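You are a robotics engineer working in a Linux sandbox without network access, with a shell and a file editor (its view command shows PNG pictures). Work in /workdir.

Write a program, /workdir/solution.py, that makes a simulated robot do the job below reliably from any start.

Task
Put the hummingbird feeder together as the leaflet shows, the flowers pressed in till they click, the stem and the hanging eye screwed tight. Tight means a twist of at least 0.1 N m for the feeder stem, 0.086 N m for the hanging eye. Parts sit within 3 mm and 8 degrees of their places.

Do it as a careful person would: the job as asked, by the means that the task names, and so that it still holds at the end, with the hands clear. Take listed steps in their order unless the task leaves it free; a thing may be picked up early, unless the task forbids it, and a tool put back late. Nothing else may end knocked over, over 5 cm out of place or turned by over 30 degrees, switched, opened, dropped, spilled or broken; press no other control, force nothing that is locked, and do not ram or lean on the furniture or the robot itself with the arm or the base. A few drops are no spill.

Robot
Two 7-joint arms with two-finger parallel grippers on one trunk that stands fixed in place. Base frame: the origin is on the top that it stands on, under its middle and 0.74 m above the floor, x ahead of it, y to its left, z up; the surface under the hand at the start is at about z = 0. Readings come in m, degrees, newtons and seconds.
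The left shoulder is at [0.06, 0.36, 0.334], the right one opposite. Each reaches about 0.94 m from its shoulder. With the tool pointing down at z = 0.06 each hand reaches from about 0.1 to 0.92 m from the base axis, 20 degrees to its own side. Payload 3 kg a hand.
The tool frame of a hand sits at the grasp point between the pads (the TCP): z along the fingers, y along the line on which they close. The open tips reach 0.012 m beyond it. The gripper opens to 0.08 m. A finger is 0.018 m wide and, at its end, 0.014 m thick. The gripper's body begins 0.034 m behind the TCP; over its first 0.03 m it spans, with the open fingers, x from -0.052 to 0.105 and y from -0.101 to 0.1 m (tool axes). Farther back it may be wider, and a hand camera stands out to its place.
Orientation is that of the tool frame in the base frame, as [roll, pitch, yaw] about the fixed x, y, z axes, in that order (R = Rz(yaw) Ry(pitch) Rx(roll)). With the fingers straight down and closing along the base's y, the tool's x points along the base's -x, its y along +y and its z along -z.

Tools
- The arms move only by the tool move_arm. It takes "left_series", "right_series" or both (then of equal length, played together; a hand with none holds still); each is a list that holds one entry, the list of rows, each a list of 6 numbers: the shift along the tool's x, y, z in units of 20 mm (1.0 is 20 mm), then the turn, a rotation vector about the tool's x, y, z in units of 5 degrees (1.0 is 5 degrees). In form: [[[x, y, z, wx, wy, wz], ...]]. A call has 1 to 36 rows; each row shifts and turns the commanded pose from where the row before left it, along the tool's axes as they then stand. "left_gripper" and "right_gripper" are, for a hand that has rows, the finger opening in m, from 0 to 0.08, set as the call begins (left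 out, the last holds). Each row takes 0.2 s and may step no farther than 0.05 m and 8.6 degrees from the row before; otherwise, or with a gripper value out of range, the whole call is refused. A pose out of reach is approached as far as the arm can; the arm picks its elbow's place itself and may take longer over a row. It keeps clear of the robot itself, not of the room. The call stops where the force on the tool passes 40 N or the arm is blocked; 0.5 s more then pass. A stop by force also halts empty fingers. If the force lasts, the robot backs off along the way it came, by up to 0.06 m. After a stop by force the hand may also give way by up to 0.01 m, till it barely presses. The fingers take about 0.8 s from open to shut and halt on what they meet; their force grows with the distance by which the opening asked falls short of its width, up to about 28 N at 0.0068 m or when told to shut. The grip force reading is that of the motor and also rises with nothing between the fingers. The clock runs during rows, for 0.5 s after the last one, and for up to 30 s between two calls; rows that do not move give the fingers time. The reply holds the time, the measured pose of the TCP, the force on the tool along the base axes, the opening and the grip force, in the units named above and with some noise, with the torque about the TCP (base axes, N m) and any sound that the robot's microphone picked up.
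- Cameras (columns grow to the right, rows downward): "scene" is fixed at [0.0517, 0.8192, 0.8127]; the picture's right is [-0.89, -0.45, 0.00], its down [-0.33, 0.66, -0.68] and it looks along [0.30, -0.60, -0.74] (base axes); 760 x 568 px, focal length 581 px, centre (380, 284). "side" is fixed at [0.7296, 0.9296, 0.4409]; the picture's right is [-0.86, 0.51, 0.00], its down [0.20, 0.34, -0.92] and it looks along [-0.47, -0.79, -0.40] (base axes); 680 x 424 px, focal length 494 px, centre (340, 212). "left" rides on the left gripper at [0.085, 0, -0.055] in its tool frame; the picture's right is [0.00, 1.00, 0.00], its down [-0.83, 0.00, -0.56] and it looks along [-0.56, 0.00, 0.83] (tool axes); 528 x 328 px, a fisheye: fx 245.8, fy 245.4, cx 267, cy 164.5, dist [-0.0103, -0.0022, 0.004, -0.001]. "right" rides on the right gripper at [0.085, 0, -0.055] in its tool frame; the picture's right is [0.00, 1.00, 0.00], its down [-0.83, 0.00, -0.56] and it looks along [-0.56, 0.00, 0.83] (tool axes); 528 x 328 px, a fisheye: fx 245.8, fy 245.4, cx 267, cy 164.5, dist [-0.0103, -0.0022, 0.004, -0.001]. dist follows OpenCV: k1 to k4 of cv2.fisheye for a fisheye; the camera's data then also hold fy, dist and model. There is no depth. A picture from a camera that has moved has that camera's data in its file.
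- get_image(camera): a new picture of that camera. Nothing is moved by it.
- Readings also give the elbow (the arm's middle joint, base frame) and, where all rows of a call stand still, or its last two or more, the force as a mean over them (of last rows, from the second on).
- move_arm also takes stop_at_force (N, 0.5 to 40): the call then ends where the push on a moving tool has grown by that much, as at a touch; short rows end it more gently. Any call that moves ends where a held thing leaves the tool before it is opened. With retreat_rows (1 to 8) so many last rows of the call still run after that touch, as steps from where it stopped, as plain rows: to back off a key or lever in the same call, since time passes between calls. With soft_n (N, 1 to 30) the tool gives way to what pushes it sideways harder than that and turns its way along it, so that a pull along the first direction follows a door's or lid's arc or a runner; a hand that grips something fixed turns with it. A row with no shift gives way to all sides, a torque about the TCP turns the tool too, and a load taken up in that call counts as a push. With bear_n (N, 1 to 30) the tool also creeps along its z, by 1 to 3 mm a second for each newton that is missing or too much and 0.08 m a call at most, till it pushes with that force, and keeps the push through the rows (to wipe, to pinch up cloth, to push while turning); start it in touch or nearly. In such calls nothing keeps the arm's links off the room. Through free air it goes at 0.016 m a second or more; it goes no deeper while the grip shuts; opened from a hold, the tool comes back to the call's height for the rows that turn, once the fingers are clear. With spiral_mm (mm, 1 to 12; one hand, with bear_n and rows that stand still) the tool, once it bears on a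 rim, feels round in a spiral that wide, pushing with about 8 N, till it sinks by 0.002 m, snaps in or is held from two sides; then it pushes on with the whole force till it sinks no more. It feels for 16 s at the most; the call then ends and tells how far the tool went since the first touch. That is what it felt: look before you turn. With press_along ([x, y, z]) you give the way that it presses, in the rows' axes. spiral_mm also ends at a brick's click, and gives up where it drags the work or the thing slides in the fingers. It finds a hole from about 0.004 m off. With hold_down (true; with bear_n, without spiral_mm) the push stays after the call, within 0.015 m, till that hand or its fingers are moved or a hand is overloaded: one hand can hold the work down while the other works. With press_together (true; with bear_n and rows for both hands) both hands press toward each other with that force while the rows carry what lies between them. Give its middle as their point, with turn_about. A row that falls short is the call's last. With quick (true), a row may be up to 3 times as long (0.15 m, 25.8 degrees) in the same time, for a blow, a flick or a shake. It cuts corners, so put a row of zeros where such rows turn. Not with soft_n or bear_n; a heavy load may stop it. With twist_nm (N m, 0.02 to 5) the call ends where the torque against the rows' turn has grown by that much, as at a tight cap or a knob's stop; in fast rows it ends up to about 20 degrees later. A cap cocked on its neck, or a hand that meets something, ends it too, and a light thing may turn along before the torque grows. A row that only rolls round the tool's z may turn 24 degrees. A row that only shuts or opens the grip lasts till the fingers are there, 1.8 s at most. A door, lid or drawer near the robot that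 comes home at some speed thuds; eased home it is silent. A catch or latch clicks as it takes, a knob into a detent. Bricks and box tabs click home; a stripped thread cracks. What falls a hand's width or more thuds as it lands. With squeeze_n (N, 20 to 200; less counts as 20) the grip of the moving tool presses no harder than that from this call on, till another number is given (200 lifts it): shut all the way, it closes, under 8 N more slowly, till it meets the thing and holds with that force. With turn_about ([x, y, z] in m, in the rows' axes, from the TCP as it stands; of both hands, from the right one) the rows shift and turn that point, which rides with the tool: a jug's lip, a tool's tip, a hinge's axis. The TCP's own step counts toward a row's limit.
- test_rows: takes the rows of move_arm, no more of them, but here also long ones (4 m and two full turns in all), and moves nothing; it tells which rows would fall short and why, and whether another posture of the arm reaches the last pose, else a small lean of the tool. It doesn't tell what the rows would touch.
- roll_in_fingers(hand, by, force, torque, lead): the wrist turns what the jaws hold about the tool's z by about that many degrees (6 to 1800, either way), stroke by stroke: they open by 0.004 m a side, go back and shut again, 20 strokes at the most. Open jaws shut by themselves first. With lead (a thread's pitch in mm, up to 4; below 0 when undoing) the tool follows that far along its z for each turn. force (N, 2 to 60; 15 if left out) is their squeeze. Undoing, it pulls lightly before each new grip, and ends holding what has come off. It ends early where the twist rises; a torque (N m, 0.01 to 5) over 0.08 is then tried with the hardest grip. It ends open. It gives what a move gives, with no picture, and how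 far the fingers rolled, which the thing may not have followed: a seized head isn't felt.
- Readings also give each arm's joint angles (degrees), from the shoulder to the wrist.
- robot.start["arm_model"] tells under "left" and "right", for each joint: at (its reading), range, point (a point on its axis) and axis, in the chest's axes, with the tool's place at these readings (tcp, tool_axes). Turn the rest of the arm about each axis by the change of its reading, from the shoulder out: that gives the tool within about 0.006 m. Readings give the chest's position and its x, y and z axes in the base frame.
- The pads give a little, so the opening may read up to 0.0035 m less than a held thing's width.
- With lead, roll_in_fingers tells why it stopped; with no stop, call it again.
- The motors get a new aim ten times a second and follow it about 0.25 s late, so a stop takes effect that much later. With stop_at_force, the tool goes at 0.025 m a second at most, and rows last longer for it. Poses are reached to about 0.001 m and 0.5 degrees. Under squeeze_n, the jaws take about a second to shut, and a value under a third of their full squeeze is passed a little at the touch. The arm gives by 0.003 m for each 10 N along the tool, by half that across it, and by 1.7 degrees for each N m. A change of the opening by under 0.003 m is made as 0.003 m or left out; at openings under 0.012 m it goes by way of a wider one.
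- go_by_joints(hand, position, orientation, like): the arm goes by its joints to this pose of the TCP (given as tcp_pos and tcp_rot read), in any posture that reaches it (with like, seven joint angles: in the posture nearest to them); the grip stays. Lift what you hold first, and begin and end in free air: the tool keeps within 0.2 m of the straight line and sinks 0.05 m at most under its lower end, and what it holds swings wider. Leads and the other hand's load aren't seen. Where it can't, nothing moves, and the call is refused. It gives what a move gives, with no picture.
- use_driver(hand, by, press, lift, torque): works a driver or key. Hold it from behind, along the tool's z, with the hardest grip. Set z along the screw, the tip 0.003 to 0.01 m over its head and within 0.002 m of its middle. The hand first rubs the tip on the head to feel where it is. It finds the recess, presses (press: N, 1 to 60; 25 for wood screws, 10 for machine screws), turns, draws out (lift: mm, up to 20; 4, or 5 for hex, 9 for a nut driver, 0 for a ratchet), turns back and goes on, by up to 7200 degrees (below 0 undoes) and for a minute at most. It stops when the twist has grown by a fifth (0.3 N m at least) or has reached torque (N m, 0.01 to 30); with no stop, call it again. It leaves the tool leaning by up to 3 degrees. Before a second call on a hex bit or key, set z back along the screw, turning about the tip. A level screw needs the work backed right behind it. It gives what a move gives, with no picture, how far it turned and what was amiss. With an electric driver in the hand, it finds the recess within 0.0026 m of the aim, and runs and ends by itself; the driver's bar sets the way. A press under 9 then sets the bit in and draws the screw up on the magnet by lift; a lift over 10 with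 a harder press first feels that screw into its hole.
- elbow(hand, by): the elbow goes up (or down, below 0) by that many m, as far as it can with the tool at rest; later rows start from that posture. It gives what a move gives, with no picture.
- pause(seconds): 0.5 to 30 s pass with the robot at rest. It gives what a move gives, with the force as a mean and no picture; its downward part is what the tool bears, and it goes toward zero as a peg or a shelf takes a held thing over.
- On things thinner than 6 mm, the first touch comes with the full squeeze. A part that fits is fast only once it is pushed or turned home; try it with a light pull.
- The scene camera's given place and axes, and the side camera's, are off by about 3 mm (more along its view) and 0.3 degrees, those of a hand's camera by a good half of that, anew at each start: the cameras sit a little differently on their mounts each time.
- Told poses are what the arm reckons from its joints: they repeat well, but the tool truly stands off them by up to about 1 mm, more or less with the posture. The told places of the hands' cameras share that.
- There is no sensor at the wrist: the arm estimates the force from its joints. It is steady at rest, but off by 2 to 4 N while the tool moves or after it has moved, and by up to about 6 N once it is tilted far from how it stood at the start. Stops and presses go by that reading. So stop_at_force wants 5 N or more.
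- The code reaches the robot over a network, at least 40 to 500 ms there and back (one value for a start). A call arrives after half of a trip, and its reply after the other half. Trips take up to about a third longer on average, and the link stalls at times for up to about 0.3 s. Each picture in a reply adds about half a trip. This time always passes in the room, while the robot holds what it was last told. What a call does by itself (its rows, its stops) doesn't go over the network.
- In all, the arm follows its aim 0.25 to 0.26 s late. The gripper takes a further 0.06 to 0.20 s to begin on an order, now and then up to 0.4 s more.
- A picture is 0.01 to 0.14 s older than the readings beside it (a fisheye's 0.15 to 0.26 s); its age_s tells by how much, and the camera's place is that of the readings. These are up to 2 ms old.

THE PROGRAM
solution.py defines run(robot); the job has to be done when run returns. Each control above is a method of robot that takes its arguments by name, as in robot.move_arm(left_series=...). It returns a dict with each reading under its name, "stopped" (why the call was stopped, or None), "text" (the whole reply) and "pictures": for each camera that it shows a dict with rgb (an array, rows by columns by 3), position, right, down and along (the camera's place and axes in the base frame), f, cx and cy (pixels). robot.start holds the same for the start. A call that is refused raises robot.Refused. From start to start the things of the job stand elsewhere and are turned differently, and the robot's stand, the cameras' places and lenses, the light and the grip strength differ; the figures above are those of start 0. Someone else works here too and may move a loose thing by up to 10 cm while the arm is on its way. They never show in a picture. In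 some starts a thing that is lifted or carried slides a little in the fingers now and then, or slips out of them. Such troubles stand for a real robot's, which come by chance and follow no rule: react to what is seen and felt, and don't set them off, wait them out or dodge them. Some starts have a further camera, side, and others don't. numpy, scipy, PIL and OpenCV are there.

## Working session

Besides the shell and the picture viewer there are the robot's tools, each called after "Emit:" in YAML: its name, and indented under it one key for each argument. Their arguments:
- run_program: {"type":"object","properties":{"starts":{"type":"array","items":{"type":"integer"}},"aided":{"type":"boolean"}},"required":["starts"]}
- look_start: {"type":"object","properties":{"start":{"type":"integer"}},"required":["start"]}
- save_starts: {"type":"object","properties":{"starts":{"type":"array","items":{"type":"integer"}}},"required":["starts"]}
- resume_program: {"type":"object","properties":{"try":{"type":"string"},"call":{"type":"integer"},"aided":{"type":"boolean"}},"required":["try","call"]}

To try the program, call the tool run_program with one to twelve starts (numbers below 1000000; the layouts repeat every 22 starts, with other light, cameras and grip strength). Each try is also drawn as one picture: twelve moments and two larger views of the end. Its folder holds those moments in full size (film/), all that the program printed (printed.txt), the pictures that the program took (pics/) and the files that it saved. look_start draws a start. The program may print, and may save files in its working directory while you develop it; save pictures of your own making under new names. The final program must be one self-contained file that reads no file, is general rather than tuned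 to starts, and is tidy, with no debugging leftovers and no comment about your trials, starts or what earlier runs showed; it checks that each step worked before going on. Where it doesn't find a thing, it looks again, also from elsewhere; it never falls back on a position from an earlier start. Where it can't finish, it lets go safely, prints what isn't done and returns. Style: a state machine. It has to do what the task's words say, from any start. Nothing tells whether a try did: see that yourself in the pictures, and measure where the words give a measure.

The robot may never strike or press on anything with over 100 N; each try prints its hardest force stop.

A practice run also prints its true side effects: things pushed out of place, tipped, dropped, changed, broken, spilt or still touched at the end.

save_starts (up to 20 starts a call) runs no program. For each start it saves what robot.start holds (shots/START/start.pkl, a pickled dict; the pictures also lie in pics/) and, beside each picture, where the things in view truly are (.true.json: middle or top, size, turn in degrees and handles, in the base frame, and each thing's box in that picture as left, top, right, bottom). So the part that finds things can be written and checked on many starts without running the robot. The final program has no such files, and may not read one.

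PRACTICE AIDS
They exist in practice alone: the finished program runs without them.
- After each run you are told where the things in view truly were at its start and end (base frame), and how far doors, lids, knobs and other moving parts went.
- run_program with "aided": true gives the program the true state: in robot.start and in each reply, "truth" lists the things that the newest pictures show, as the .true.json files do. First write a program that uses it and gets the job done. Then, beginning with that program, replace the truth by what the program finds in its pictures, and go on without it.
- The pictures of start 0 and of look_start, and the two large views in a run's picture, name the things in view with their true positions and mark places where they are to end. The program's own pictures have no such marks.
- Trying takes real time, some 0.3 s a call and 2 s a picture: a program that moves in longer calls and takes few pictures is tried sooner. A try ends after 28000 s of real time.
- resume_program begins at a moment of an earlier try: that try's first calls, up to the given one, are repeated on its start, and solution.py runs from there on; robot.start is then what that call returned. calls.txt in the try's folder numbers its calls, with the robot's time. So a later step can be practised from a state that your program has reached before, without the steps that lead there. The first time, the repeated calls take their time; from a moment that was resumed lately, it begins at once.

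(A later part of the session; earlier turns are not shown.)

```bash
cd /workdir; cat src/g_parts.py src/k_arms.py
```

```text
# --------------------------------------------------------------------------------------------
# The parts of the kit and the ways to hold them
# --------------------------------------------------------------------------------------------

class Grip:
    """The tool's pose in the frame of the part, the width between the pads, and a rating."""

    def __init__(self, T, width, cost, fitting):
        self.T, self.width, self.cost, self.fitting = T, width, cost, fitting


def grips(at, width, spins, leans, cost=0.0, fitting=False, back=None):
    """Grips that come down the z axis of the frame at (mm) and close along its y, spun about
    that z and leaning about that y. With back, the finger tips stay that far above its origin."""
    found = []
    for spin, lean in product(spins, leans):
        T = turn(1, lean) @ DOWN
        if back is not None:
            T = shift(z=(back + max(12 * T[2, 2] * -1, -4) + 9 * abs(T[2, 0])) * MM) @ T
        T = pose(at[:3, 3] * MM, at[:3, :3]) @ turn(2, spin) @ T
        found.append(Grip(T, width * MM, cost + 0.25 * (min(abs(lean), 60) / 45) ** 2, fitting))
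    return found


def orientations(period, step, most_tilt):
    """Turns that cover all the ways in which a part with this symmetry about z can lie."""
    count = int(41253 / step ** 2)
    tilts = np.degrees(np.arccos(np.linspace(1, -1, count)))
    leanings = (turn(2, np.arange(count) * 137.508) @ turn(1, tilts)
                @ turn(2, np.arange(count) * -137.508))[tilts <= most_tilt]
    rolls = turn(2, np.arange(0, max(period, 1), step))
    return (leanings[:, None] @ rolls).reshape(-1, 4, 4)


class Part:
    """A kind of part. Its outline is the same after a turn of period degrees about its z (0: any
    turn); twists are the turns that only its holes tell apart."""

    def __init__(self, name, shape, period, holds, step=15, most_tilt=180, twists=(), slide=0.0):
        self.name, self.shape, self.period, self.grips = name, shape, period, holds
        self.turns = orientations(period, step, most_tilt)[:, :3, :3].astype(np.float32)
        self.twists = twists
        self.slide = slide * MM
        self.cell = max(np.linalg.norm(s.corners - shape.middle, axis=1).max()
                        for s in shape.solids) / 14
        self.dots = (thinned(np.concatenate([s.surface(self.cell) for s in shape.solids]),
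                             0.8 * self.cell) - shape.middle).astype(np.float32)


ALL_ROUND, BOTH_WAYS, SIDES = range(0, 360, 15), (0, 180), (0, 90, 180, 270)
COARSE_ROUND = range(0, 360, 30)
FLIP = turn(0, 180)
BAR = shift(PERCH_BAR_X, 0, PERCH_BAR_Z)

PERCHES = Part("perch", PERCH, 360, [
    *grips(shift(z=PERCH_PEG), 12.2, BOTH_WAYS, range(-48, 49, 8), fitting=True, back=1.5),
    *grips(shift(z=PERCH_PEG) @ FLIP, 8.3, SIDES, range(-90, 91, 15), 0.1, back=3.5),
    *grips(shift(z=26), 12.2, BOTH_WAYS, (-180, -150, -120, -90, -70, 70, 90, 120, 150), 0.4),
    *(grip for side in (-90, 90) for grip in grips(
        BAR @ turn(0, side), 5.8, range(0, 360, 45), range(-75, 76, 25), 0.3, back=8)),
    *grips(BAR, 44, BOTH_WAYS, range(0, 360, 20), 0.6)])

FLOWERS = Part("feeding flower", FLOWER, 60, [
    *grips(shift(z=FLOWER_DISC), 13.4, ALL_ROUND, range(-50, 51, 10), fitting=True, back=0.8),
    *grips(shift(z=FLOWER_PEG) @ FLIP, 8, COARSE_ROUND, range(-90, 91, 15), 0.1, back=1),
    *grips(shift(z=FLOWER_DISC), 13.4, COARSE_ROUND, (-90, -70, 70, 90), 0.5, back=0.8)])

COVERS = Part("feeder cover", COVER, 0, grips(
    shift(z=COVER_PLATE), 34, ALL_ROUND, range(-40, 41, 10), fitting=True, back=2), 7, 45,
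    turn(2, np.arange(0, 90, 3)))

STEMS = Part("feeder stem", STEM, 0, [
    *grips(shift(z=STEM_TOP - 24), 5.8, ALL_ROUND, (0,), fitting=True),
    *grips(shift(z=STEM_COLLAR - 30), 11.6, ALL_ROUND, (-120, -105, -90, 90, 105, 120))], 5)

GUARDS = Part("rain guard", GUARD, 0, grips(
    shift(z=GUARD_DOME), 29.8, ALL_ROUND, range(-45, 46, 15), fitting=True, back=2),
    most_tilt=0, slide=38)

BEADS = Part("bead", BEAD, 0, [
    *(grip for at in (np.eye(4), shift(z=BEAD_TOP) @ FLIP) for grip in grips(
        at, 24.8, COARSE_ROUND, (-20, 0, 20), fitting=at[2, 2] > 0, back=2)),
    *grips(shift(z=BEAD_TOP / 2), 24.8, COARSE_ROUND, (-90, -60, 60, 90), 0.3),
    *grips(shift(z=BEAD_TOP / 2) @ turn(0, 90), 18, (0,), COARSE_ROUND, 0.3)],
    twists=orientations(0, 12, 90), slide=20)

MOATS = Part("ant moat", MOAT, 0, [
    *grips(np.eye(4), 51.6, ALL_ROUND, range(-30, 31, 15), fitting=True, back=6),
    *grips(shift(z=MOAT_RIM) @ FLIP, 51.2, COARSE_ROUND, (-30, 0, 30), 0.1, back=10),
    *grips(shift(z=14), 51.4, COARSE_ROUND, (-120, -90, -60, 60, 90, 120), 0.2)], slide=5)

EYES = Part("hanging eye", EYE, 180, [
    *grips(shift(z=EYE_NUT), 4.2, BOTH_WAYS, (0,), fitting=True, back=2.5),
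    *grips(shift(z=EYE_NUT) @ FLIP, 24, COARSE_ROUND, range(-120, 121, 15), back=0.5),
    *grips(shift(z=EYE_RING_Z + 3), 4.2, BOTH_WAYS, (-90, -60, -30, 30, 60, 90), 0.5)])


# --------------------------------------------------------------------------------------------
# The robot's controls, in poses
# --------------------------------------------------------------------------------------------

STILL = [0.0] * 6


class Setback(Exception):
    """A step did not work out; the state machine decides what to try next."""


class Arms:
    """Sends moves and keeps the newest readings."""

    def __init__(self, robot):
        self.robot, self.reply = robot, robot.start
        self.readings = dict(robot.start)
        self.aim = {hand: self.tool(hand) for hand in HANDS}
        self.mount = {hand: calibrate_camera(robot.start["pictures"][hand], self.opening(hand))
                      for hand in HANDS}

    def call(self, control, **arguments):
        try:
            self.reply = getattr(self.robot, control)(**arguments)
        except self.robot.Refused as refusal:
            raise Setback(f"{control} was refused: {refusal}") from None
        self.readings.update(self.reply)
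        return self.reply

    def tool(self, hand):
        R = Rotation.from_euler("xyz", self.readings[hand + "_tcp_rot"], degrees=True).as_matrix()
        return pose(self.readings[hand + "_tcp_pos"], R)

    def joints(self, hand):
        return np.array(self.readings[hand + "_joint angles"], float)

    def opening(self, hand):
        return float(np.clip(self.readings[hand + "_finger_gap"], 0, WIDE_OPEN))

    def force(self, hand):
        return np.array(self.readings[hand + "_ft_force"], float)

    def play(self, hand, poses, opening=None, **options):
        """Takes the tool through these poses; tells whether the move ran to its end."""
        rows = []
        for A, B in zip([self.aim[hand]] + poses, poses):
            D = inv(A) @ B
            rows.append([*(D[:3, 3] / 0.02), *(np.degrees(rotvec(D[:3, :3])) / 5)])
        if opening is not None:
            options[hand + "_gripper"] = float(np.clip(opening, 0, WIDE_OPEN))
        reply = self.call("move_arm", **{hand + "_series": [np.round(rows, 5).tolist()]}, **options)
        self.aim[hand] = self.tool(hand) if reply["stopped"] else poses[-1]
        return not reply["stopped"]

    def line(self, hand, T, step=0.03, **options):
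        distance = gap_between(self.aim[hand], T)[0]
        return self.play(hand, between(self.aim[hand], T, max(step, distance / 30)), **options)

    def grip(self, hand, opening, **options):
        self.play(hand, [self.aim[hand]], opening, **options)

    def swing(self, hand, joints):
        """Goes to this posture by the joints; tells whether the move ran to its end."""
        T = tool_pose(hand, joints)
        reply = self.call("go_by_joints", hand=hand, position=T[:3, 3].tolist(),
                          orientation=Rotation.from_matrix(T[:3, :3]).as_euler("xyz", True).tolist(),
                          like=np.asarray(joints).tolist())
        self.aim[hand] = self.tool(hand) if reply["stopped"] else T
        return not reply["stopped"]

    def picture(self, hand):
        return self.call("get_image", camera=hand)["pictures"][hand]
```

```bash
cd /workdir; cat src/h_find.py; cat tmp/x_collect.py tmp/lib.py tmp/build.sh
```

```text
# --------------------------------------------------------------------------------------------
# Finding things in the pictures
# --------------------------------------------------------------------------------------------

CELL = 0.004
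FLAT = (20, 20, 0.3, 0.1, 0.1, 15)


class Chart:
    """What several views show on a level over the table, as a map with x down and y across."""

    def __init__(self, views, blockers=(), low=(-0.08, -1.0), high=(0.84, 1.0)):
        self.views, self.low = views, np.array(low)
        self.xy = np.stack(np.meshgrid(*(np.arange(a, b, CELL) for a, b in zip(low, high)),
                                       indexing="ij"), axis=-1)
        self.open = [view.open_to_table(blockers) for view in views]
        self.valid = np.ones(self.xy.shape[:2], bool)

    def points(self, z):
        return np.dstack([self.xy, np.broadcast_to(z, self.valid.shape)])

    def map(self, cue, z):
        points, total, weights = self.points(z), 0.0, 1e-3
        for view, open_sight in zip(self.views, self.open):
            uv, rays = view.project(points), unit(points - view.eye)
            weight = sample(open_sight, uv) * view.inside(uv) * rays[..., 2] ** 6
            total, weights = total + weight * sample(view.cue(cue), uv), weights + weight
        return (total / weights * self.valid).astype(np.float32)

    def covered(self, shape, T, z, margin):
        return shape.distance(apply(inv(T), self.points(z))) < margin

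    def spots(self, image, z, least, most):
        """The middles of the patches whose area lies within these mm², largest first."""
        core = cv2.blur(image, (3, 3)) > 0.3
        labels, count = ndimage.label(core)
        numbers = np.arange(1, count + 1)
        areas = ndimage.sum(image, labels, numbers) * (CELL / MM) ** 2
        points = self.points(z)
        return [np.average(points[labels == n], axis=0, weights=image[labels == n])
                for n in numbers[np.argsort(-areas)] if least < areas[n - 1] < most]

    def best_match(self, image, *zones):
        """Where the map agrees best with zones of (weight, test of the offsets x and y in mm)."""
        x, y = np.mgrid[-70:71, -70:71] * CELL / MM
        kernel = sum(weight * test(x, y) / test(x, y).sum() for weight, test in zones)
        score = cv2.filter2D(image, -1, kernel, borderType=cv2.BORDER_CONSTANT)
        best = np.unravel_index(np.argmax(score), score.shape)
        return self.xy[best], score[best]


def ring(inner, outer):
    return lambda x, y: (np.hypot(x, y) >= inner) & (np.hypot(x, y) < outer)


def strip(near, far, inner, outer):
    return lambda x, y: (x >= near) & (x < far) & (np.abs(y) >= inner) & (np.abs(y) < outer)


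def nearest_views(views, point, count=3):
    seeing = [view for view in views if view.seen(point[None])[0]]
    return sorted(seeing, key=lambda view: np.linalg.norm(view.eye - point))[:count]


def best_fit(shape, guesses, views, blockers=(), sigma=FLAT):
    views = nearest_views(views, apply(guesses[0], shape.middle)) or views
    fits = [refine([Fit(shape, T, sigma)], views, blockers, slack=1) for T in guesses]
    return max(fits, key=lambda fit: fit.support)


def table_ends(chart):
    """The y at which the robot's own table ends on either side."""
    rows = (chart.xy[:, 0, 0] > 0.1) & (chart.xy[:, 0, 0] < 0.68)
    wood = chart.map("wood", 0)[rows].mean(axis=0) + chart.map("red", 0)[rows].mean(axis=0)
    ys = chart.xy[0, :, 1]
    gaps = ys[(wood < 0.3) & (np.abs(ys) > 0.42) & (
        chart.map("green", 0)[rows].mean(axis=0) < 0.1)]
    return max(gaps[gaps < 0], default=-1.0), min(gaps[gaps > 0], default=1.0)


def find_leaflet(chart):
    far = chart.xy[..., 0] > 0.4
    xy, score = chart.best_match(
        chart.map("pale", 0.005) * far, (1, strip(5, 60, 0, 210)), (-0.7, strip(-35, -5, 0, 210)),
        (-0.3, strip(0, 40, 225, 275)))
    if score > 0.4:
        return best_fit(LEAFLET, [pose((*xy, 0)) @ turn(2, a) for a in (-4, 0, 4)], chart.views)
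    return None


def find_block(chart):
    green = chart.map("green", BLOCK_TOP * MM) > 0.5
    labels, _ = ndimage.label(ndimage.binary_opening(green, iterations=2))
    sizes = np.bincount(labels.ravel())[1:]
    if sizes.max(initial=0) * CELL ** 2 < 0.02:
        return None
    xy, (a, b), yaw = cv2.minAreaRect(chart.xy[labels == np.argmax(sizes) + 1].astype(np.float32))
    return best_fit(BLOCK, [pose((*xy, 0)) @ turn(2, yaw + 90 * (a > b))], chart.views)


def find_basin(chart, blockers=()):
    pale = chart.map("pale", SOCKET_TOP * MM)
    red = cv2.dilate(chart.map("red", GUARD_TOP * MM), np.ones((7, 7)))
    xy, score = chart.best_match(pale - 2 * red, (0.3, ring(0, 25)), (0.7, ring(25, 70)),
                                 (-1, ring(80, 105)))
    if score < 0.3:
        return None
    x, y = np.moveaxis((chart.xy - xy) / MM, 2, 0)
    sockets = np.sum((pale * np.exp(4j * np.arctan2(y, x)))[ring(83, 99)(x, y)])
    yaw = np.degrees(np.angle(sockets)) / 4
    return best_fit(BASIN, [pose((*xy, 0)) @ turn(2, yaw + a) for a in (-4, 4)], chart.views,
                    blockers)


def find_upright(chart, shape, heights, floor):
    """Where something slim of this shape's colour stands, seen on all of these levels."""
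    image = np.mean([cv2.dilate(chart.map(shape.cue, z), np.ones((2, 2))) for z in heights], axis=0)
    image = cv2.blur(image, (2, 2))
    best = np.unravel_index(np.argmax(image), image.shape)
    return pose((*chart.xy[best], floor(chart.xy[best])))


class Patch:
    """The pixels round a point, on a square grid across the line of sight: what speaks for the
    part being there (up to 1) and what against (down to -1)."""

    def __init__(self, view, centre, cue, cell, half, blockers):
        self.view, self.blockers, self.cell = view, blockers, cell
        self.axes = frame(centre, centre - view.eye, view.camera[:3, 1])[:3, :3]
        self.distance = np.linalg.norm(centre - view.eye)
        grid = np.mgrid[-half:half, -half:half].reshape(2, -1).T + 0.5
        self.points = centre + grid * cell @ self.axes[:, :2].T
        uv = view.project(self.points)
        self.colour = sample(view.cue(cue), uv[None])[0]
        alike = [(shape, T) for shape, T in blockers if shape.cue == cue]
        telling = view.seen(view.eye + 2 * (self.points - view.eye) * 0.6, alike)
        against = np.where(view.seen(self.points, blockers), 1.0, 0.15)
        self.evidence = np.where(telling, self.colour - (1 - self.colour) * against, -0.1)

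    def rate(self, shape, T):
        """The evidence within the visible outline in mm², and that outline's area."""
        eye = apply(inv(T), self.view.eye)
        rays = apply(inv(T), self.points) - eye
        depth = np.min([solid.entry(eye, rays) for solid in shape.solids], axis=0)
        met = np.flatnonzero(np.isfinite(depth))
        hits = apply(T, eye + rays[met] * depth[met, None] * 0.995)
        met = met[self.view.seen(hits, self.blockers)]
        return np.array([self.evidence[met].sum(), len(met)]) * (self.cell / MM) ** 2


def hole_contrast(shape, T, views, blockers=(), most=1):
    """From -1 where the holes that should show are missing to 1 where they are plainly dark."""
    contrasts = []
    for view in views:
        for cue, points, outward in shape.contours(apply(inv(T), view.eye))[1:]:
            points, outward = apply(T, points), outward @ T[:3, :3].T
            seen = view.seen(points, blockers)
            if seen.sum() > 4:
                inner, outer = (sample(view.cue(cue), view.project(
                    points[seen] + side * 1.5 * MM * outward[seen])[None]) for side in (-1, 1))
                contrasts.append(np.clip(np.mean(inner - outer) / 0.2 - 1, -1, most))
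    return np.mean(contrasts) if contrasts else 0.0


def rough_poses(part, centre, views, blockers, ground, count):
    """The poses whose outlines match the colour near this point best, as different as can be."""
    half, play = 16, 7
    number = np.arange(len(part.turns))
    total, rows, aims = np.zeros(len(number)), [], []
    for view in views:
        patch = Patch(view, centre, part.shape.cue, part.cell, half + play, blockers)
        p = part.dots @ (np.swapaxes(part.turns, 1, 2) @ patch.axes.astype(np.float32))
        cells = p[..., :2] / (part.cell * (1 + p[..., 2:] / patch.distance)) * 0.95 + half
        cells = np.clip(cells.astype(int), 0, 2 * half - 1)
        outline = np.zeros((len(number), 4 * half * half), np.float32)
        outline[number[:, None], cells[..., 0] * 2 * half + cells[..., 1]] = 1
        windows = np.lib.stride_tricks.sliding_window_view(
            patch.evidence.reshape(2 * (half + play), -1).astype(np.float32), (2 * half,) * 2)
        scores = outline @ windows.reshape(-1, 4 * half * half).T
        total += scores.max(axis=1)
        rows += list(patch.axes.T[:2])
        aims += list((np.array(np.divmod(scores.argmax(axis=1), 2 * play + 1)) - play) * part.cell)
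    lowest = (part.turns[:, 2] @ (part.shape.corners - part.shape.middle).T).min(axis=1)
    rows, aims = np.array(rows + [0.25 * UP]), np.array(aims + [0.25 * (ground - lowest - centre[2])])
    offsets = np.linalg.lstsq(rows, aims, rcond=None)[0]
    total -= 2 * np.minimum(np.sum((rows @ offsets - aims) ** 2, axis=0) / part.cell ** 2, 9)
    found = []
    for _ in range(count):
        best = np.argmax(total)
        if np.isinf(total[best]):
            break
        R = part.turns[best].astype(float)
        found.append(pose(centre + offsets[:, best] - R @ part.shape.middle,
                          Rotation.from_matrix(R).as_matrix()))
        alike = angle(part.turns[:, :, 2], R[:, 2]) < 25
        if part.period > 90:
            alike &= np.abs(wrap(angle(part.turns[:, :, 0], R[:, 0]), part.period)) < 25
        total[alike] = -np.inf
    return found


def appraise(fit, part, views, blockers):
    """Gives the fit its score, by which it compares with others, and its share of true colour."""
    centre = apply(fit.T, part.shape.middle)
    rates = np.array([Patch(view, centre, part.shape.cue, part.cell / 2, 32, blockers).rate(
        part.shape, fit.T) for view in views])
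    fit.purities = rates[:, 0] / np.maximum(rates[:, 1], 1)
    fit.score = (rates[:, 0].mean() * (0.5 + 0.5 * fit.support)
                 + 30 * hole_contrast(part.shape, fit.T, views, blockers))
    return fit


def find_pose(part, centre, views, blockers, ground, count=5):
    """The best pose of this part near the point, however it lies."""
    guesses = rough_poses(part, centre, views, blockers, ground, count)
    if len(part.twists):
        T = refine([Fit(part.shape, guesses[0])], views, blockers).T
        about = pose(part.shape.middle)
        guesses = sorted((T @ about @ twist @ inv(about) for twist in part.twists),
                         key=lambda T: -hole_contrast(part.shape, T, views, blockers, 9))[:2]
    fits = [refine([Fit(part.shape, T, (8, 8, 8, 20, 20, 20))], views, blockers, (5, 5, 3, 3, 2, 2))
            for T in guesses]
    return max((appraise(fit, part, views, blockers) for fit in fits), key=lambda fit: fit.score)
import pickle,time
UNKNOWN=[(Shape("pale",[box((130,800),(-900,900),(0,160)),Solid([(x,y,z) for y in(-900,900) for x,z in((520,0),(640,270),(800,270),(800,0))])],spacing=200),np.eye(4))]
def other(h): return HANDS[h=='left']
LUMP=Shape('red',[lathe([(32,0),(32,40)],10)],spacing=20)
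def run(robot):
    a=Arms(robot); shots=[]; truth={}; obst=list(UNKNOWN); log=[]
    def space(h):
        o=other(h)
        return Space(h,obst,0.76,robot_balls(o,a.joints(o),a.opening(o))[0],hand_shapes(a.tool(o),a.opening(o)))
    def note(r):
        for t in r.get('truth') or []: truth[t['name'],tuple(np.round(t['centre'],2))]=t
    def snap(h,tag,pic=None):
        if pic is None:
            if tag!='survey': a.call('pause',seconds=0.5)
            pic=a.picture(h); note(a.reply)
        shots.append(dict(pic=pic,hand=h,tag=tag,pose={k:a.tool(k) for k in HANDS},q={k:a.joints(k) for k in HANDS},gap={k:a.opening(k) for k in HANDS},mount=a.mount[h],truth=a.reply.get('truth')))
    def goto(h,r,tag=''):
        if r is None: log.append(f'no reach {h} {tag}'); return False
        route=find_route(space(h),a.joints(h),r.joints,0.08)
        if route is None: log.append(f'no route {h} {tag}'); return False
        try:
            for q in route:
                for leg in short_legs(h,a.joints(h),q):
                    if not a.swing(h,leg): log.append(f'stopped {h} {tag} {a.reply["stopped"]}'); return False
        except Setback as e: log.append(f'{e} {a.joints(h).round()} {leg.round()}'); return False
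        if np.abs(a.joints(h)-r.joints).max()>5: log.append(f'other posture {a.joints(h).round()} {r.joints.round()}')
        return True
    note(robot.start)
    for h in HANDS: snap(h,'start',robot.start['pictures'][h])
    for h in HANDS:
        T=a.tool(h); a.line(h,moved(T,[0,0,0.4-T[2,3]]))
    def cam(x,y,pitch): return pose([x,y,0.46])@turn(1,CAMERA_SLANT-pitch)@DOWN@pose(-CAMERA_MOUNT[:3,3])
    park={}
    for h,x,y,p in [('right',.3,-.58,4),('left',.3,.58,4),('right',.42,-.36,6),('right',.28,-.12,4),('right',.3,-.58,4),('left',.42,.36,6),('left',.28,.12,4),('left',.42,0,6),('left',.3,.58,4)]:
        r=find_reach(space(h),a.joints(h),cam(x,y,p),[],0.08)
        if goto(h,r) and not(abs(y)>.5 and h in park): snap(h,'survey')
        park.setdefault(h,r)
    obst.clear(); things=list(truth.values())
    for t in things:
        n=t['name'].split()[-1]; T=pose([*t['centre'][:2],0])@turn(2,t['yaw'])
        if n=='leaflet': obst.append((LEAFLET,T@turn(2,90)@shift(-0.0965)))
        elif n=='block': obst.append((BLOCK,T@turn(2,90)))
        elif n=='stem': obst.append((STEM,T@shift(z=0.006))); obst.append((BLOCK,T@turn(2,90)@shift(-.073,-.037)))
        elif n in('basin','cover','guard','moat','bead'): obst.append((globals()[n.upper()],T))
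    rs=np.random.default_rng(int(things[0]['centre'][0]*1e4))
    for h in HANDS:
        for t in sorted(things,key=lambda t:t['centre'][1]):
            n=t['name'].split()[-1]; c=np.array(t['centre'])
            if n in('leaflet','block') or (c[1]>0)!=(h=='left'): continue
            eye=None
            for k,ch in enumerate([[(0.2,5,0),(0.24,5,.3),(0.22,20,.5)],[(0.15,34,0),(0.17,20,.3),(0.17,50,.3),(.22,34,.6)]]):
                if n in('cover','guard','basin','stem'): ch=[(d+0.06,s,c_) for d,s,c_ in ch]
                if k==0 and n in('guard','bead','moat','stem'): continue
                r=find_view(space(h),a.joints(h),c,ch,penalty=lambda e:rs.random()*0.6+(0 if eye is None else 0.05*max(0,30-angle(e-c,eye-c))),bare=0.05 if n!='stem' else 0.09)
                if goto(h,r,n): snap(h,(n,c,k)); eye=apply(a.tool(h),CAMERA_MOUNT[:3,3])
        goto(h,park[h])
    pickle.dump(dict(shots=shots,truth=things),open('shots.pkl','wb'))
    print(len(shots),'cpu %.0f'%time.process_time(),log)
import glob,pickle,time,sys,json
for _f in sorted(glob.glob('/workdir/src/[a-y]_*.py')): exec(compile(open(_f).read(),_f,'exec'))
from PIL import Image
np.set_printoptions(precision=3,suppress=True,linewidth=200)
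def save(rows,name='/workdir/tmp/v.png'):
    R=[]
    for r in rows:
        h=max(i.shape[0] for i in r); R.append(np.hstack([np.pad(i,((0,h-i.shape[0]),(0,2),(0,0))) for i in r]))
    w=max(r.shape[1] for r in R)
    Image.fromarray(np.vstack([np.pad(r,((0,2),(0,w-r.shape[1]),(0,0))) for r in R])).save(name)
def grid(ims,cols,name='/workdir/tmp/v.png'): save([ims[i:i+cols] for i in range(0,len(ims),cols)],name)
def overlay(view,shape,T,size=300,half=None,blockers=(),text='',cue=None):
    rows=contour_rows(shape,T,view,blockers,2)
    c=view.project(apply(T,shape.middle))
    uv=view.project(rows[:,:3])
    if half is None: half=max(np.abs(uv-c).max()+6,12) if len(uv) else 60
    s=size/(2*half); M=np.array([[s,0,size/2-s*c[0]],[0,s,size/2-s*c[1]]])
    src=(255*(view.rgb/255)**0.8) if cue is None else np.dstack([view.cue(cue)*255]*3)
    im=cv2.warpAffine(src.astype(np.uint8),M,(size,size),flags=cv2.INTER_CUBIC)
    for p,r in zip(uv,rows):
        q=(M@[*p,1]*16).round().astype(int)
        cv2.circle(im,tuple(q),14,(0,255,0) if r[7]>0.3 and abs(r[6])<1 else (0,80,255),-1,cv2.LINE_AA,4)
    cv2.putText(im,text,(2,12),0,0.42,(255,255,255),1)
    return im
def start(n): return pickle.load(open(f'/workdir/shots/{n}/start.pkl','rb'))
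def data(name): 
    D=pickle.load(open(f'/workdir/runs/{name}/shots.pkl','rb')); return D

def mkview(s):
    h=s['hand'];o=HANDS[h=='left'];T=s['pose'][h]
    bl=[(PALM_BODY,T)]+[(FINGER_SHADOW,T@F) for F in finger_poses(s['gap'][h])]+hand_shapes(s['pose'][o],s['gap'][o])+FIXTURES
    return View(s['pic'],T@s['mount'],bl,np.concatenate([robot_balls(k,s['q'][k],0.08)[0] for k in HANDS]))
#!/bin/bash
# usage: build.sh [extra files] -> solution.py
cd /workdir; cat src/[a-y]_*.py "$@" > solution.py; python -m py_compile solution.py && wc -l solution.py
```

View /workdir/start0/pics/000_scene.png

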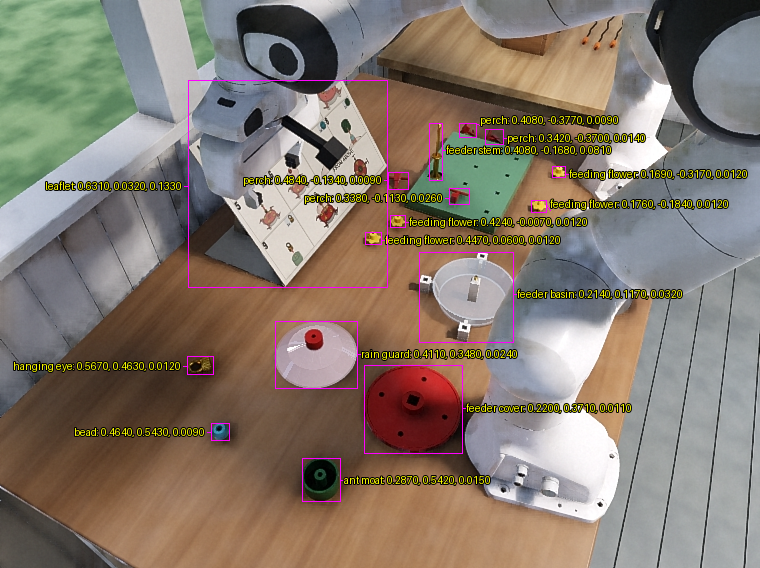

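```bash
cd /workdir; cat > tmp/lay.py <<'EOF'
import json,glob,sys,numpy as np
for n in map(int,sys.argv[1:]):
    T={}
    for f in glob.glob(f'/workdir/shots/{n}/pics/*.true.json'):
        d=json.load(open(f))
        for t in (d if isinstance(d,list) else d.get('things',[])):
            T[t['name'],tuple(np.round(t['centre'],2))]=t
    print(n,'; '.join(f"{t['name'].split()[-1]} {t['centre'][0]:.2f},{t['centre'][1]:.2f}"+(f" t{t['tilt']:.0f}" if t.get('tilt',0)>3 else '') for k,t in sorted(T.items())))
EOF
python tmp/lay.py $(seq 0 21); ls shots/0 shots/0/pics; cat shots/0/pics/*scene.true.json | head -c 1500
```

```text
0 moat 0.29,0.54; bead 0.46,0.54; basin 0.21,0.12; cover 0.22,0.37; stem 0.41,-0.17; flower 0.17,-0.32; flower 0.18,-0.18 t180; flower 0.42,-0.01; flower 0.45,0.06; eye 0.57,0.46 t91; leaflet 0.63,0.03; perch 0.34,-0.37 t90; perch 0.34,-0.11; perch 0.41,-0.38 t36; perch 0.48,-0.13 t36; guard 0.41,0.35
1 moat 0.26,0.61; bead 0.63,0.60; basin 0.22,0.17; cover 0.26,0.42; stem 0.41,-0.12; flower 0.17,-0.04; flower 0.19,-0.29; flower 0.33,0.00; flower 0.48,0.18; eye 0.45,0.53 t91; leaflet 0.67,0.10; perch 0.14,-0.14 t36; perch 0.41,0.07 t36; perch 0.47,-0.23 t36; perch 0.53,-0.06 t36; guard 0.46,0.41
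2 moat 0.36,0.49; bead 0.34,0.37; basin 0.35,0.00; cover 0.13,0.15; stem 0.41,-0.27; flower 0.17,-0.21; flower 0.19,-0.12; flower 0.23,-0.48; flower 0.48,-0.32; eye 0.48,0.40 t91; leaflet 0.68,0.05; perch 0.34,-0.50 t36; perch 0.34,-0.21; perch 0.51,-0.23 t36; perch 0.51,-0.14 t36; guard 0.36,0.23
3 moat 0.41,0.63; bead 0.30,0.63; basin 0.33,0.12; cover 0.31,0.38; stem 0.42,-0.12; flower 0.23,-0.26; flower 0.34,-0.33; flower 0.47,-0.11; flower 0.47,-0.04 t49; eye 0.51,0.56 t91; leaflet 0.67,0.11; perch 0.12,-0.16 t36; perch 0.32,-0.40 t36; perch 0.40,-0.34 t157; perch 0.50,0.11 t36; guard 0.56,0.44
4 moat 0.35,0.67; bead 0.18,0.65; basin 0.34,0.20; cover 0.11,0.52; stem 0.41,-0.07; flower 0.20,-0.19; flower 0.30,0.05; flower 0.41,0.06; flower 0.48,-0.11; eye 0.48,0.57 t91; leaflet 0.68,0.18; perch 0.19,-0.08 t36; perch 0.38,-0.28 t36; perch 0.52,-0.00 t36; perch 0.54,-0.22 t36; guard 0.40,0.44
5 moat 0.53,0.51; bead 0.51,0.18; basin 0.35,0.11; cover 0.29,0.31; stem 0.41,-0.17; flower 0.20,-0.21; flower 0.22,-0.04; flower 0.32,-0.39; flower 0.48,-0.20; eye 0.22,0.43 t91; leaflet 0.66,0.02; perch 0.24,-0.37 t36; perch 0.34,-0.11; perch 0.42,-0.06 t14; perch 0.50,-0.10 t36; guard 0.49,0.32
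6 moat 0.21,0.56; bead 0.69,0.42; basin 0.29,0.14; cover 0.47,0.65; stem 0.41,-0.12; flower 0.17,-0.07; flower 0.18,-0.19; flower 0.21,-0.08 t123; flower 0.22,-0.12; eye 0.49,0.27 t91; leaflet 0.66,0.07; perch 0.10,-0.21 t36; perch 0.37,-0.29 t10; perch 0.49,0.13 t36; perch 0.53,-0.18 t36; guard 0.39,0.40
7 moat 0.23,0.59; bead 0.55,0.53; basin 0.33,0.15; cover 0.29,0.37; stem 0.45,-0.14; flower 0.17,0.12; flower 0.19,-0.20; flower 0.30,-0.14; flower 0.44,-0.01; eye 0.36,0.53 t91; leaflet 0.67,0.11; perch 0.15,-0.09 t36; perch 0.15,0.05 t36; perch 0.20,-0.30 t36; perch 0.49,0.12 t36; guard 0.48,0.40
8 moat 0.24,0.42; bead 0.34,0.41; basin 0.29,-0.05; cover 0.12,0.19; stem 0.36,-0.32; flower 0.12,-0.07; flower 0.31,-0.52; flower 0.31,-0.19; flower 0.40,-0.24 t52; eye 0.42,0.32 t91; leaflet 0.63,-0.10; perch 0.02,-0.14 t36; perch 0.09,-0.15 t36; perch 0.48,-0.02 t36; perch 0.50,-0.38 t36; guard 0.37,0.17
9 moat 0.41,0.57; bead 0.23,0.63; basin 0.33,0.21; cover 0.24,0.49; stem 0.41,-0.07; flower 0.18,-0.24; flower 0.22,-0.14 t35; flower 0.28,-0.27; flower 0.52,0.10; eye 0.48,0.26 t91; leaflet 0.66,0.17; perch 0.12,0.16 t36; perch 0.24,0.07 t36; perch 0.48,0.03 t36; perch 0.53,-0.16 t36; guard 0.46,0.44
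10 moat 0.25,0.38; bead 0.41,0.24; block 0.37,-0.40; basin 0.26,-0.12; cover 0.16,0.11; stem 0.45,-0.37; flower 0.19,-0.37; flower 0.26,-0.27; flower 0.43,-0.10; flower 0.52,-0.11; eye 0.47,0.00 t91; perch 0.19,-0.47 t36; perch 0.20,-0.64 t36; perch 0.25,-0.56 t36; perch 0.53,-0.19 t36; guard 0.54,0.15
11 moat 0.40,0.32; bead 0.42,-0.09; block 0.34,-0.51; basin 0.26,-0.22; cover 0.18,0.04; stem 0.41,-0.47; flower 0.17,-0.54; flower 0.21,-0.59 t123; flower 0.34,-0.67; flower 0.48,-0.33; eye 0.43,0.24 t91; perch 0.24,-0.50; perch 0.46,-0.22 t36; perch 0.47,-0.42 t36; perch 0.56,-0.49 t36; guard 0.43,0.07
12 moat 0.31,0.17; bead 0.47,0.23; basin 0.35,-0.25; cover 0.21,-0.01; stem 0.41,-0.47; flower 0.17,-0.64; flower 0.22,-0.55 t52; flower 0.36,-0.11; flower 0.50,-0.47; eye 0.42,0.18 t91; leaflet 0.66,-0.20; perch 0.12,-0.46 t36; perch 0.18,-0.38 t36; perch 0.29,-0.71 t36; perch 0.47,-0.51 t90; guard 0.45,0.00
13 moat 0.63,0.36; bead 0.34,0.52; basin 0.21,0.05; cover 0.28,0.28; stem 0.43,-0.24; flower 0.20,-0.32; flower 0.40,-0.08; flower 0.40,-0.02; flower 0.47,-0.44 t123; eye 0.57,0.27 t91; leaflet 0.68,0.01; perch 0.32,-0.45 t90; perch 0.45,0.03 t36; perch 0.49,-0.28 t90; perch 0.52,-0.19 t36; guard 0.45,0.24
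14 moat 0.38,0.15; bead 0.41,0.06; block 0.46,-0.41; basin 0.45,-0.11; cover 0.17,0.12; stem 0.53,-0.38; flower 0.23,-0.57; flower 0.28,-0.18; flower 0.38,-0.25; flower 0.58,-0.53 t123; eye 0.19,0.32 t91; perch 0.11,-0.18 t36; perch 0.18,-0.06 t36; perch 0.29,-0.30 t36; perch 0.39,-0.60 t157; guard 0.54,0.19
15 moat 0.33,0.64; bead 0.40,0.53; basin 0.33,0.20; cover 0.26,0.44; stem 0.41,-0.07; flower 0.18,-0.14; flower 0.21,-0.25; flower 0.22,0.00; flower 0.33,0.06; eye 0.53,0.29 t91; leaflet 0.67,0.17; perch 0.13,0.13 t36; perch 0.29,-0.31 t36; perch 0.48,0.11 t36; perch 0.51,-0.04 t36; guard 0.67,0.56
16 moat 0.22,0.58; bead 0.41,0.57; basin 0.29,0.19; cover 0.22,0.42; stem 0.41,-0.07; flower 0.20,-0.08; flower 0.41,0.10 t123; flower 0.46,-0.02; flower 0.49,0.10; eye 0.36,0.49 t91; leaflet 0.66,0.10; perch 0.07,-0.20 t36; perch 0.17,-0.18 t36; perch 0.43,-0.21 t5; perch 0.56,-0.17 t36; guard 0.56,0.42
17 moat 0.35,0.44; bead 0.26,0.59; basin 0.34,0.07; cover 0.36,0.30; stem 0.41,-0.17; flower 0.20,-0.05; flower 0.21,-0.13; flower 0.23,-0.37; flower 0.45,-0.24; eye 0.28,0.50 t91; leaflet 0.65,0.03; perch 0.34,-0.32; perch 0.35,-0.44 t36; perch 0.48,-0.03 t36; perch 0.49,-0.20 t36; guard 0.60,0.38
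18 moat 0.29,0.24; bead 0.52,0.22; basin 0.34,-0.22; cover 0.22,0.06; stem 0.42,-0.47; flower 0.19,-0.26; flower 0.21,-0.46; flower 0.46,-0.58; flower 0.50,-0.47; eye 0.43,-0.08 t91; leaflet 0.67,-0.21; perch 0.11,-0.63 t36; perch 0.33,-0.73 t36; perch 0.50,-0.38 t36; perch 0.53,-0.15 t36; guard 0.43,0.04
19 moat 0.31,0.48; bead 0.39,0.21; basin 0.35,0.04; cover 0.29,0.34; stem 0.41,-0.20; flower 0.20,-0.26; flower 0.46,-0.14 t123; flower 0.47,-0.24; flower 0.54,-0.06; eye 0.39,0.48 t91; leaflet 0.68,-0.04; perch 0.10,-0.20 t36; perch 0.12,-0.08 t36; perch 0.19,-0.44 t36; perch 0.42,-0.44 t36; guard 0.51,0.32
20 moat 0.45,0.60; bead 0.50,0.50; basin 0.17,0.17; cover 0.34,0.43; stem 0.43,-0.07; flower 0.18,-0.00; flower 0.29,-0.30; flower 0.43,0.05; flower 0.47,-0.13; eye 0.47,0.72 t91; leaflet 0.66,0.14; perch 0.14,-0.22 t36; perch 0.18,-0.16 t36; perch 0.36,-0.08; perch 0.51,0.00 t36; guard 0.45,0.20
21 moat 0.12,0.64; bead 0.35,0.45; basin 0.37,0.21; cover 0.22,0.47; stem 0.44,-0.07; flower 0.17,0.20; flower 0.30,-0.30; flower 0.41,0.07 t123; flower 0.50,-0.01; eye 0.33,0.62 t91; leaflet 0.68,0.20; perch 0.12,-0.18 t36; perch 0.15,0.08 t36; perch 0.18,-0.06 t36; perch 0.46,-0.31 t36; guard 0.59,0.57
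shots/0:
pics
start.pkl

shots/0/pics:
000_left.json
000_left.png
000_left.true.json
000_right.json
000_right.png
000_right.true.json
000_scene.json
000_scene.png
000_scene.true.json
000_side.json
000_side.png
000_side.true.json
{"time_s": 0.0, "things": [{"name": "feeder basin", "centre": [0.214, 0.117, 0.032], "size": [0.198, 0.198, 0.064], "yaw": -170.0, "tilt": 0, "foot_top_z": [0.0, 0.064], "box": [419, 252, 513, 342]}, {"name": "feeder cover", "centre": [0.22, 0.371, 0.011], "size": [0.153, 0.153, 0.022], "yaw": -176.0, "tilt": 0, "foot_top_z": [0.0, 0.022], "box": [364, 365, 462, 453]}, {"name": "perch", "centre": [0.338, -0.113, 0.026], "size": [0.04, 0.044, 0.036], "yaw": -90.0, "tilt": 3, "foot_top_z": [0.007, 0.045], "box": [449, 188, 469, 204]}, {"name": "perch", "centre": [0.484, -0.134, 0.009], "size": [0.04, 0.044, 0.036], "yaw": -71.0, "tilt": 36, "foot_top_z": [-0.017, 0.035], "box": [388, 172, 408, 189]}, {"name": "perch", "centre": [0.408, -0.377, 0.009], "size": [0.04, 0.044, 0.036], "yaw": -153.0, "tilt": 36, "foot_top_z": [-0.017, 0.035], "box": [459, 123, 476, 137]}, {"name": "perch", "centre": [0.342, -0.37, 0.014], "size": [0.04, 0.044, 0.036], "yaw": 53.0, "tilt": 90, "foot_top_z": [-0.014, 0.042], "box": [485, 129, 503, 144]}, {"name": "rain guard", "centre": [0.411, 0.348, 0.024], "size": [0.14, 0.14, 0.048], "yaw": -76.0, "tilt": 0, "foot_top_z": [0.0, 0.048], "box": [275, 321, 357, 388]}, {"name": "bead", "centre": [0.464, 0.543, 0.009], "size": [0.025, 0.025, 0.018], "yaw": 73.0, "tilt": 0, "foot_top_z": [0.0, 0.018], "box": [211, 423, 229, 440]}, {"name": "ant moat", "centre": [0.287, 0.542, 0.015], "size": [0.052, 0.049, 0.03], "yaw": -139.0, "tilt": 0, "foot_top_z": 
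```

```bash
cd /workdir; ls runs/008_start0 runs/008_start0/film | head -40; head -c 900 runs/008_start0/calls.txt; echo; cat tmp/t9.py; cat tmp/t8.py
```

```text
runs/008_start0:
calls.txt
film
film.png
pics
printed.txt
shots.pkl
solution.py

runs/008_start0/film:
00_0s.png
01_12s.png
02_22s.png
03_34s.png
04_49s.png
05_60s.png
06_81s.png
07_94s.png
08_105s.png
09_120s.png
10_136s.png
11_151s.png
1 1.2 s move_arm
2 2.2 s move_arm
3 5.0 s go_by_joints
4 5.1 s get_image
5 7.5 s go_by_joints
6 7.6 s get_image
7 9.1 s go_by_joints
8 9.2 s get_image
9 12.2 s go_by_joints
10 12.3 s get_image
11 14.9 s go_by_joints
12 17.1 s go_by_joints
13 17.2 s get_image
14 20.2 s go_by_joints
15 20.3 s get_image
16 22.3 s go_by_joints
17 22.4 s get_image
18 25.4 s go_by_joints
19 27.9 s go_by_joints
20 29.7 s go_by_joints
21 30.8 s pause
22 30.9 s get_image
23 32.6 s go_by_joints
24 33.8 s pause
25 33.9 s get_image
26 36.7 s go_by_joints
27 37.8 s pause
28 37.9 s get_image
29 43.1 s go_by_joints
30 44.3 s pause
31 44.4 s get_image
32 47.4 s go_by_joints
33 48.6 s pause
34 48.7 s get_image
35 51.9 s go_by_joints
36 54.9 s go_by_joints
37 56.0 s pause
38 56.2 s get_image
39 60.1 s go_by_joints
40 61.2 s pause
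41 61.4 s get_image
42 63.3 s go_by_joints
43 64.4 s pause
44 64.6 s get_image
45 66.8 s go_b
exec(open('tmp/lib.py').read())
METHOD=0
KIND=dict(perch=PERCHES,flower=FLOWERS,eye=EYES,cover=COVERS,guard=GUARDS,bead=BEADS,moat=MOATS,stem=STEMS)
BB=dict(perch=(13.4,0,17.9),flower=(0,0,12),eye=(0,0,19.3),cover=(0,0,11),guard=(0,0,24),bead=(0,0,9),moat=(0,0,15),stem=(0,0,75))
cases=[]
for n in (0,3,6,12):
    D=data(f'008_start{n}'); V=[mkview(s) for s in D['shots'] if s['tag']=='survey']; B=find_block(Chart(V)); bl=[(BLOCK,B.T)]
    by={}
    for s in D['shots']:
        if isinstance(s['tag'],tuple) and s['tag'][0] in KIND: by.setdefault((s['tag'][0],tuple(s['tag'][1])),[]).append(s)
    for (k,c),ss in by.items():
        c=np.array(c); vs=[mkview(s) for s in ss]
        if len(vs)<2: vs+=nearest_views(V,c,1)
        g=0.026 if BLOCK.distance(apply(inv(B.T),[*c[:2],0.01]))<0 else 0
        seed=c.copy()
        if k=='guard': seed[2]=0.038
        if k=='stem': seed[2]=0.006+STEM.middle[2]
        f=find_pose(KIND[k],seed,vs,bl,g); cases.append((k,c,vs,bl,f.T))
        if k in('bead','moat'): print(k,round(angle(f.T[:3,2],UP)),end='; ')
for METHOD in (19,):
    print('\nMETHOD',METHOD)
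    for k in KIND:
        R=[]
        for kk,c,vs,bl,T in cases:
            if kk==k:
                f=refine([Fit(KIND[k].shape,T)],vs,bl,(3,3,2,2,2)); rows=contour_rows(f.shape,f.T,vs[0],bl,2); g=rows[:,7]>0.3
                R.append([*((apply(f.T,np.array(BB[k])*MM)-c)*1000),f.support,np.median(rows[g,6]),np.median(np.abs(rows[g,6]-np.median(rows[g,6])))])
        R=np.array(R); print('  %-7s'%k,'xy rms %.2f z %.2f+-%.2f sup %.2f bias %.2f mad %.2f'%(np.sqrt((R[:,:2]**2).mean()),R[:,2].mean(),R[:,2].std(),*R[:,3:].mean(0)))
exec(open('tmp/lib.py').read())
for p in (PERCHES,FLOWERS,COVERS,STEMS,GUARDS,BEADS,MOATS,EYES): print(p.name,len(p.turns),len(p.dots),len(p.grips),round(p.cell*1000,2))
KIND=dict(perch=[PERCHES],flower=[FLOWERS,EYES],eye=[FLOWERS,EYES],cover=[COVERS],guard=[GUARDS],bead=[BEADS],moat=[MOATS],stem=[STEMS])
BB=dict(perch=(13.4,0,17.9),flower=(0,0,12),eye=(0,0,19.3),cover=(0,0,11),guard=(0,0,24),bead=(0,0,9),moat=(0,0,15),stem=(0,0,75))
ims=[]
for name in sys.argv[1:]:
    D=data(name); V=[mkview(s) for s in D['shots'] if s['tag']=='survey']
    t=time.time(); ch=Chart(V); ends=table_ends(ch); ch.valid&=(ch.xy[...,1]>ends[0])&(ch.xy[...,1]<ends[1])
    L=find_leaflet(ch); B=find_block(ch); ch.valid&=~ch.covered(LEAFLET,L.T,0.004,0.01); Ba=find_basin(ch)
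    tr={t_['name'].split()[-1]:t_ for t_ in D['truth']}
    print(name,np.round(ends,2),'%.1fs'%(time.time()-t),'leaf',apply(L.T,[.0965,0,0])[:2],round(heading(L.T[:3,0]),1),round(L.support,2),tr['leaflet']['centre'][:2],tr['leaflet']['yaw'],'| block',B.T[:2,3],round(heading(B.T[:3,0]),1),round(B.support,2),tr.get('block',{}).get('size'),'| basin',(Ba.T[:2,3]-tr['basin']['centre'][:2])*1000,round(wrap(heading(Ba.T[:3,0])-tr['basin']['yaw'],90),1),round(Ba.support,2))
    bl=[(BLOCK,B.T),(LEAFLET,L.T)]
    by={}
    for s in D['shots']:
        if isinstance(s['tag'],tuple): by.setdefault((s['tag'][0],tuple(s['tag'][1])),[]).append(s)
    for (n,c),ss in by.items():
        if n=='basin': continue
        c=np.array(c); vs=[mkview(s) for s in ss]; t=time.time()
        if len(vs)<2 and n in('guard','bead','moat','stem'): vs+=nearest_views(V,c,1)
        g=0.026 if BLOCK.distance(apply(inv(B.T),[*c[:2],0.01]))<0 else 0
        seed=c+np.array([.003,-.003,0]); 
        if n in('perch','flower','eye'): seed[2]=g+0.012
        if n=='guard': seed[2]=0.038
        if n=='stem': seed[2]=0.006+STEM.middle[2]
        fs=[find_pose(p,seed,vs,bl,g) for p in KIND[n]]; k=np.argmax([f.score for f in fs]); f=fs[k]
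        tt=[t_ for t_ in D['truth'] if np.allclose(t_['centre'],c)][0]
        print('  %-6s %-14s'%(n,KIND[n][k].name),(apply(f.T,np.array(BB[n])*MM)-c).round(4)*1000,'tilt %.0f/%.0f sup %.2f'%(angle(f.T[:3,2],UP),tt['tilt'],f.support),f.purities.round(2),[round(f.score) for f in fs],'%.1fs'%(time.time()-t))
        if n in('perch','flower','eye'): ims+=[overlay(v,f.shape,f.T,128,blockers=bl) for v in vs]
grid(ims,12)
```

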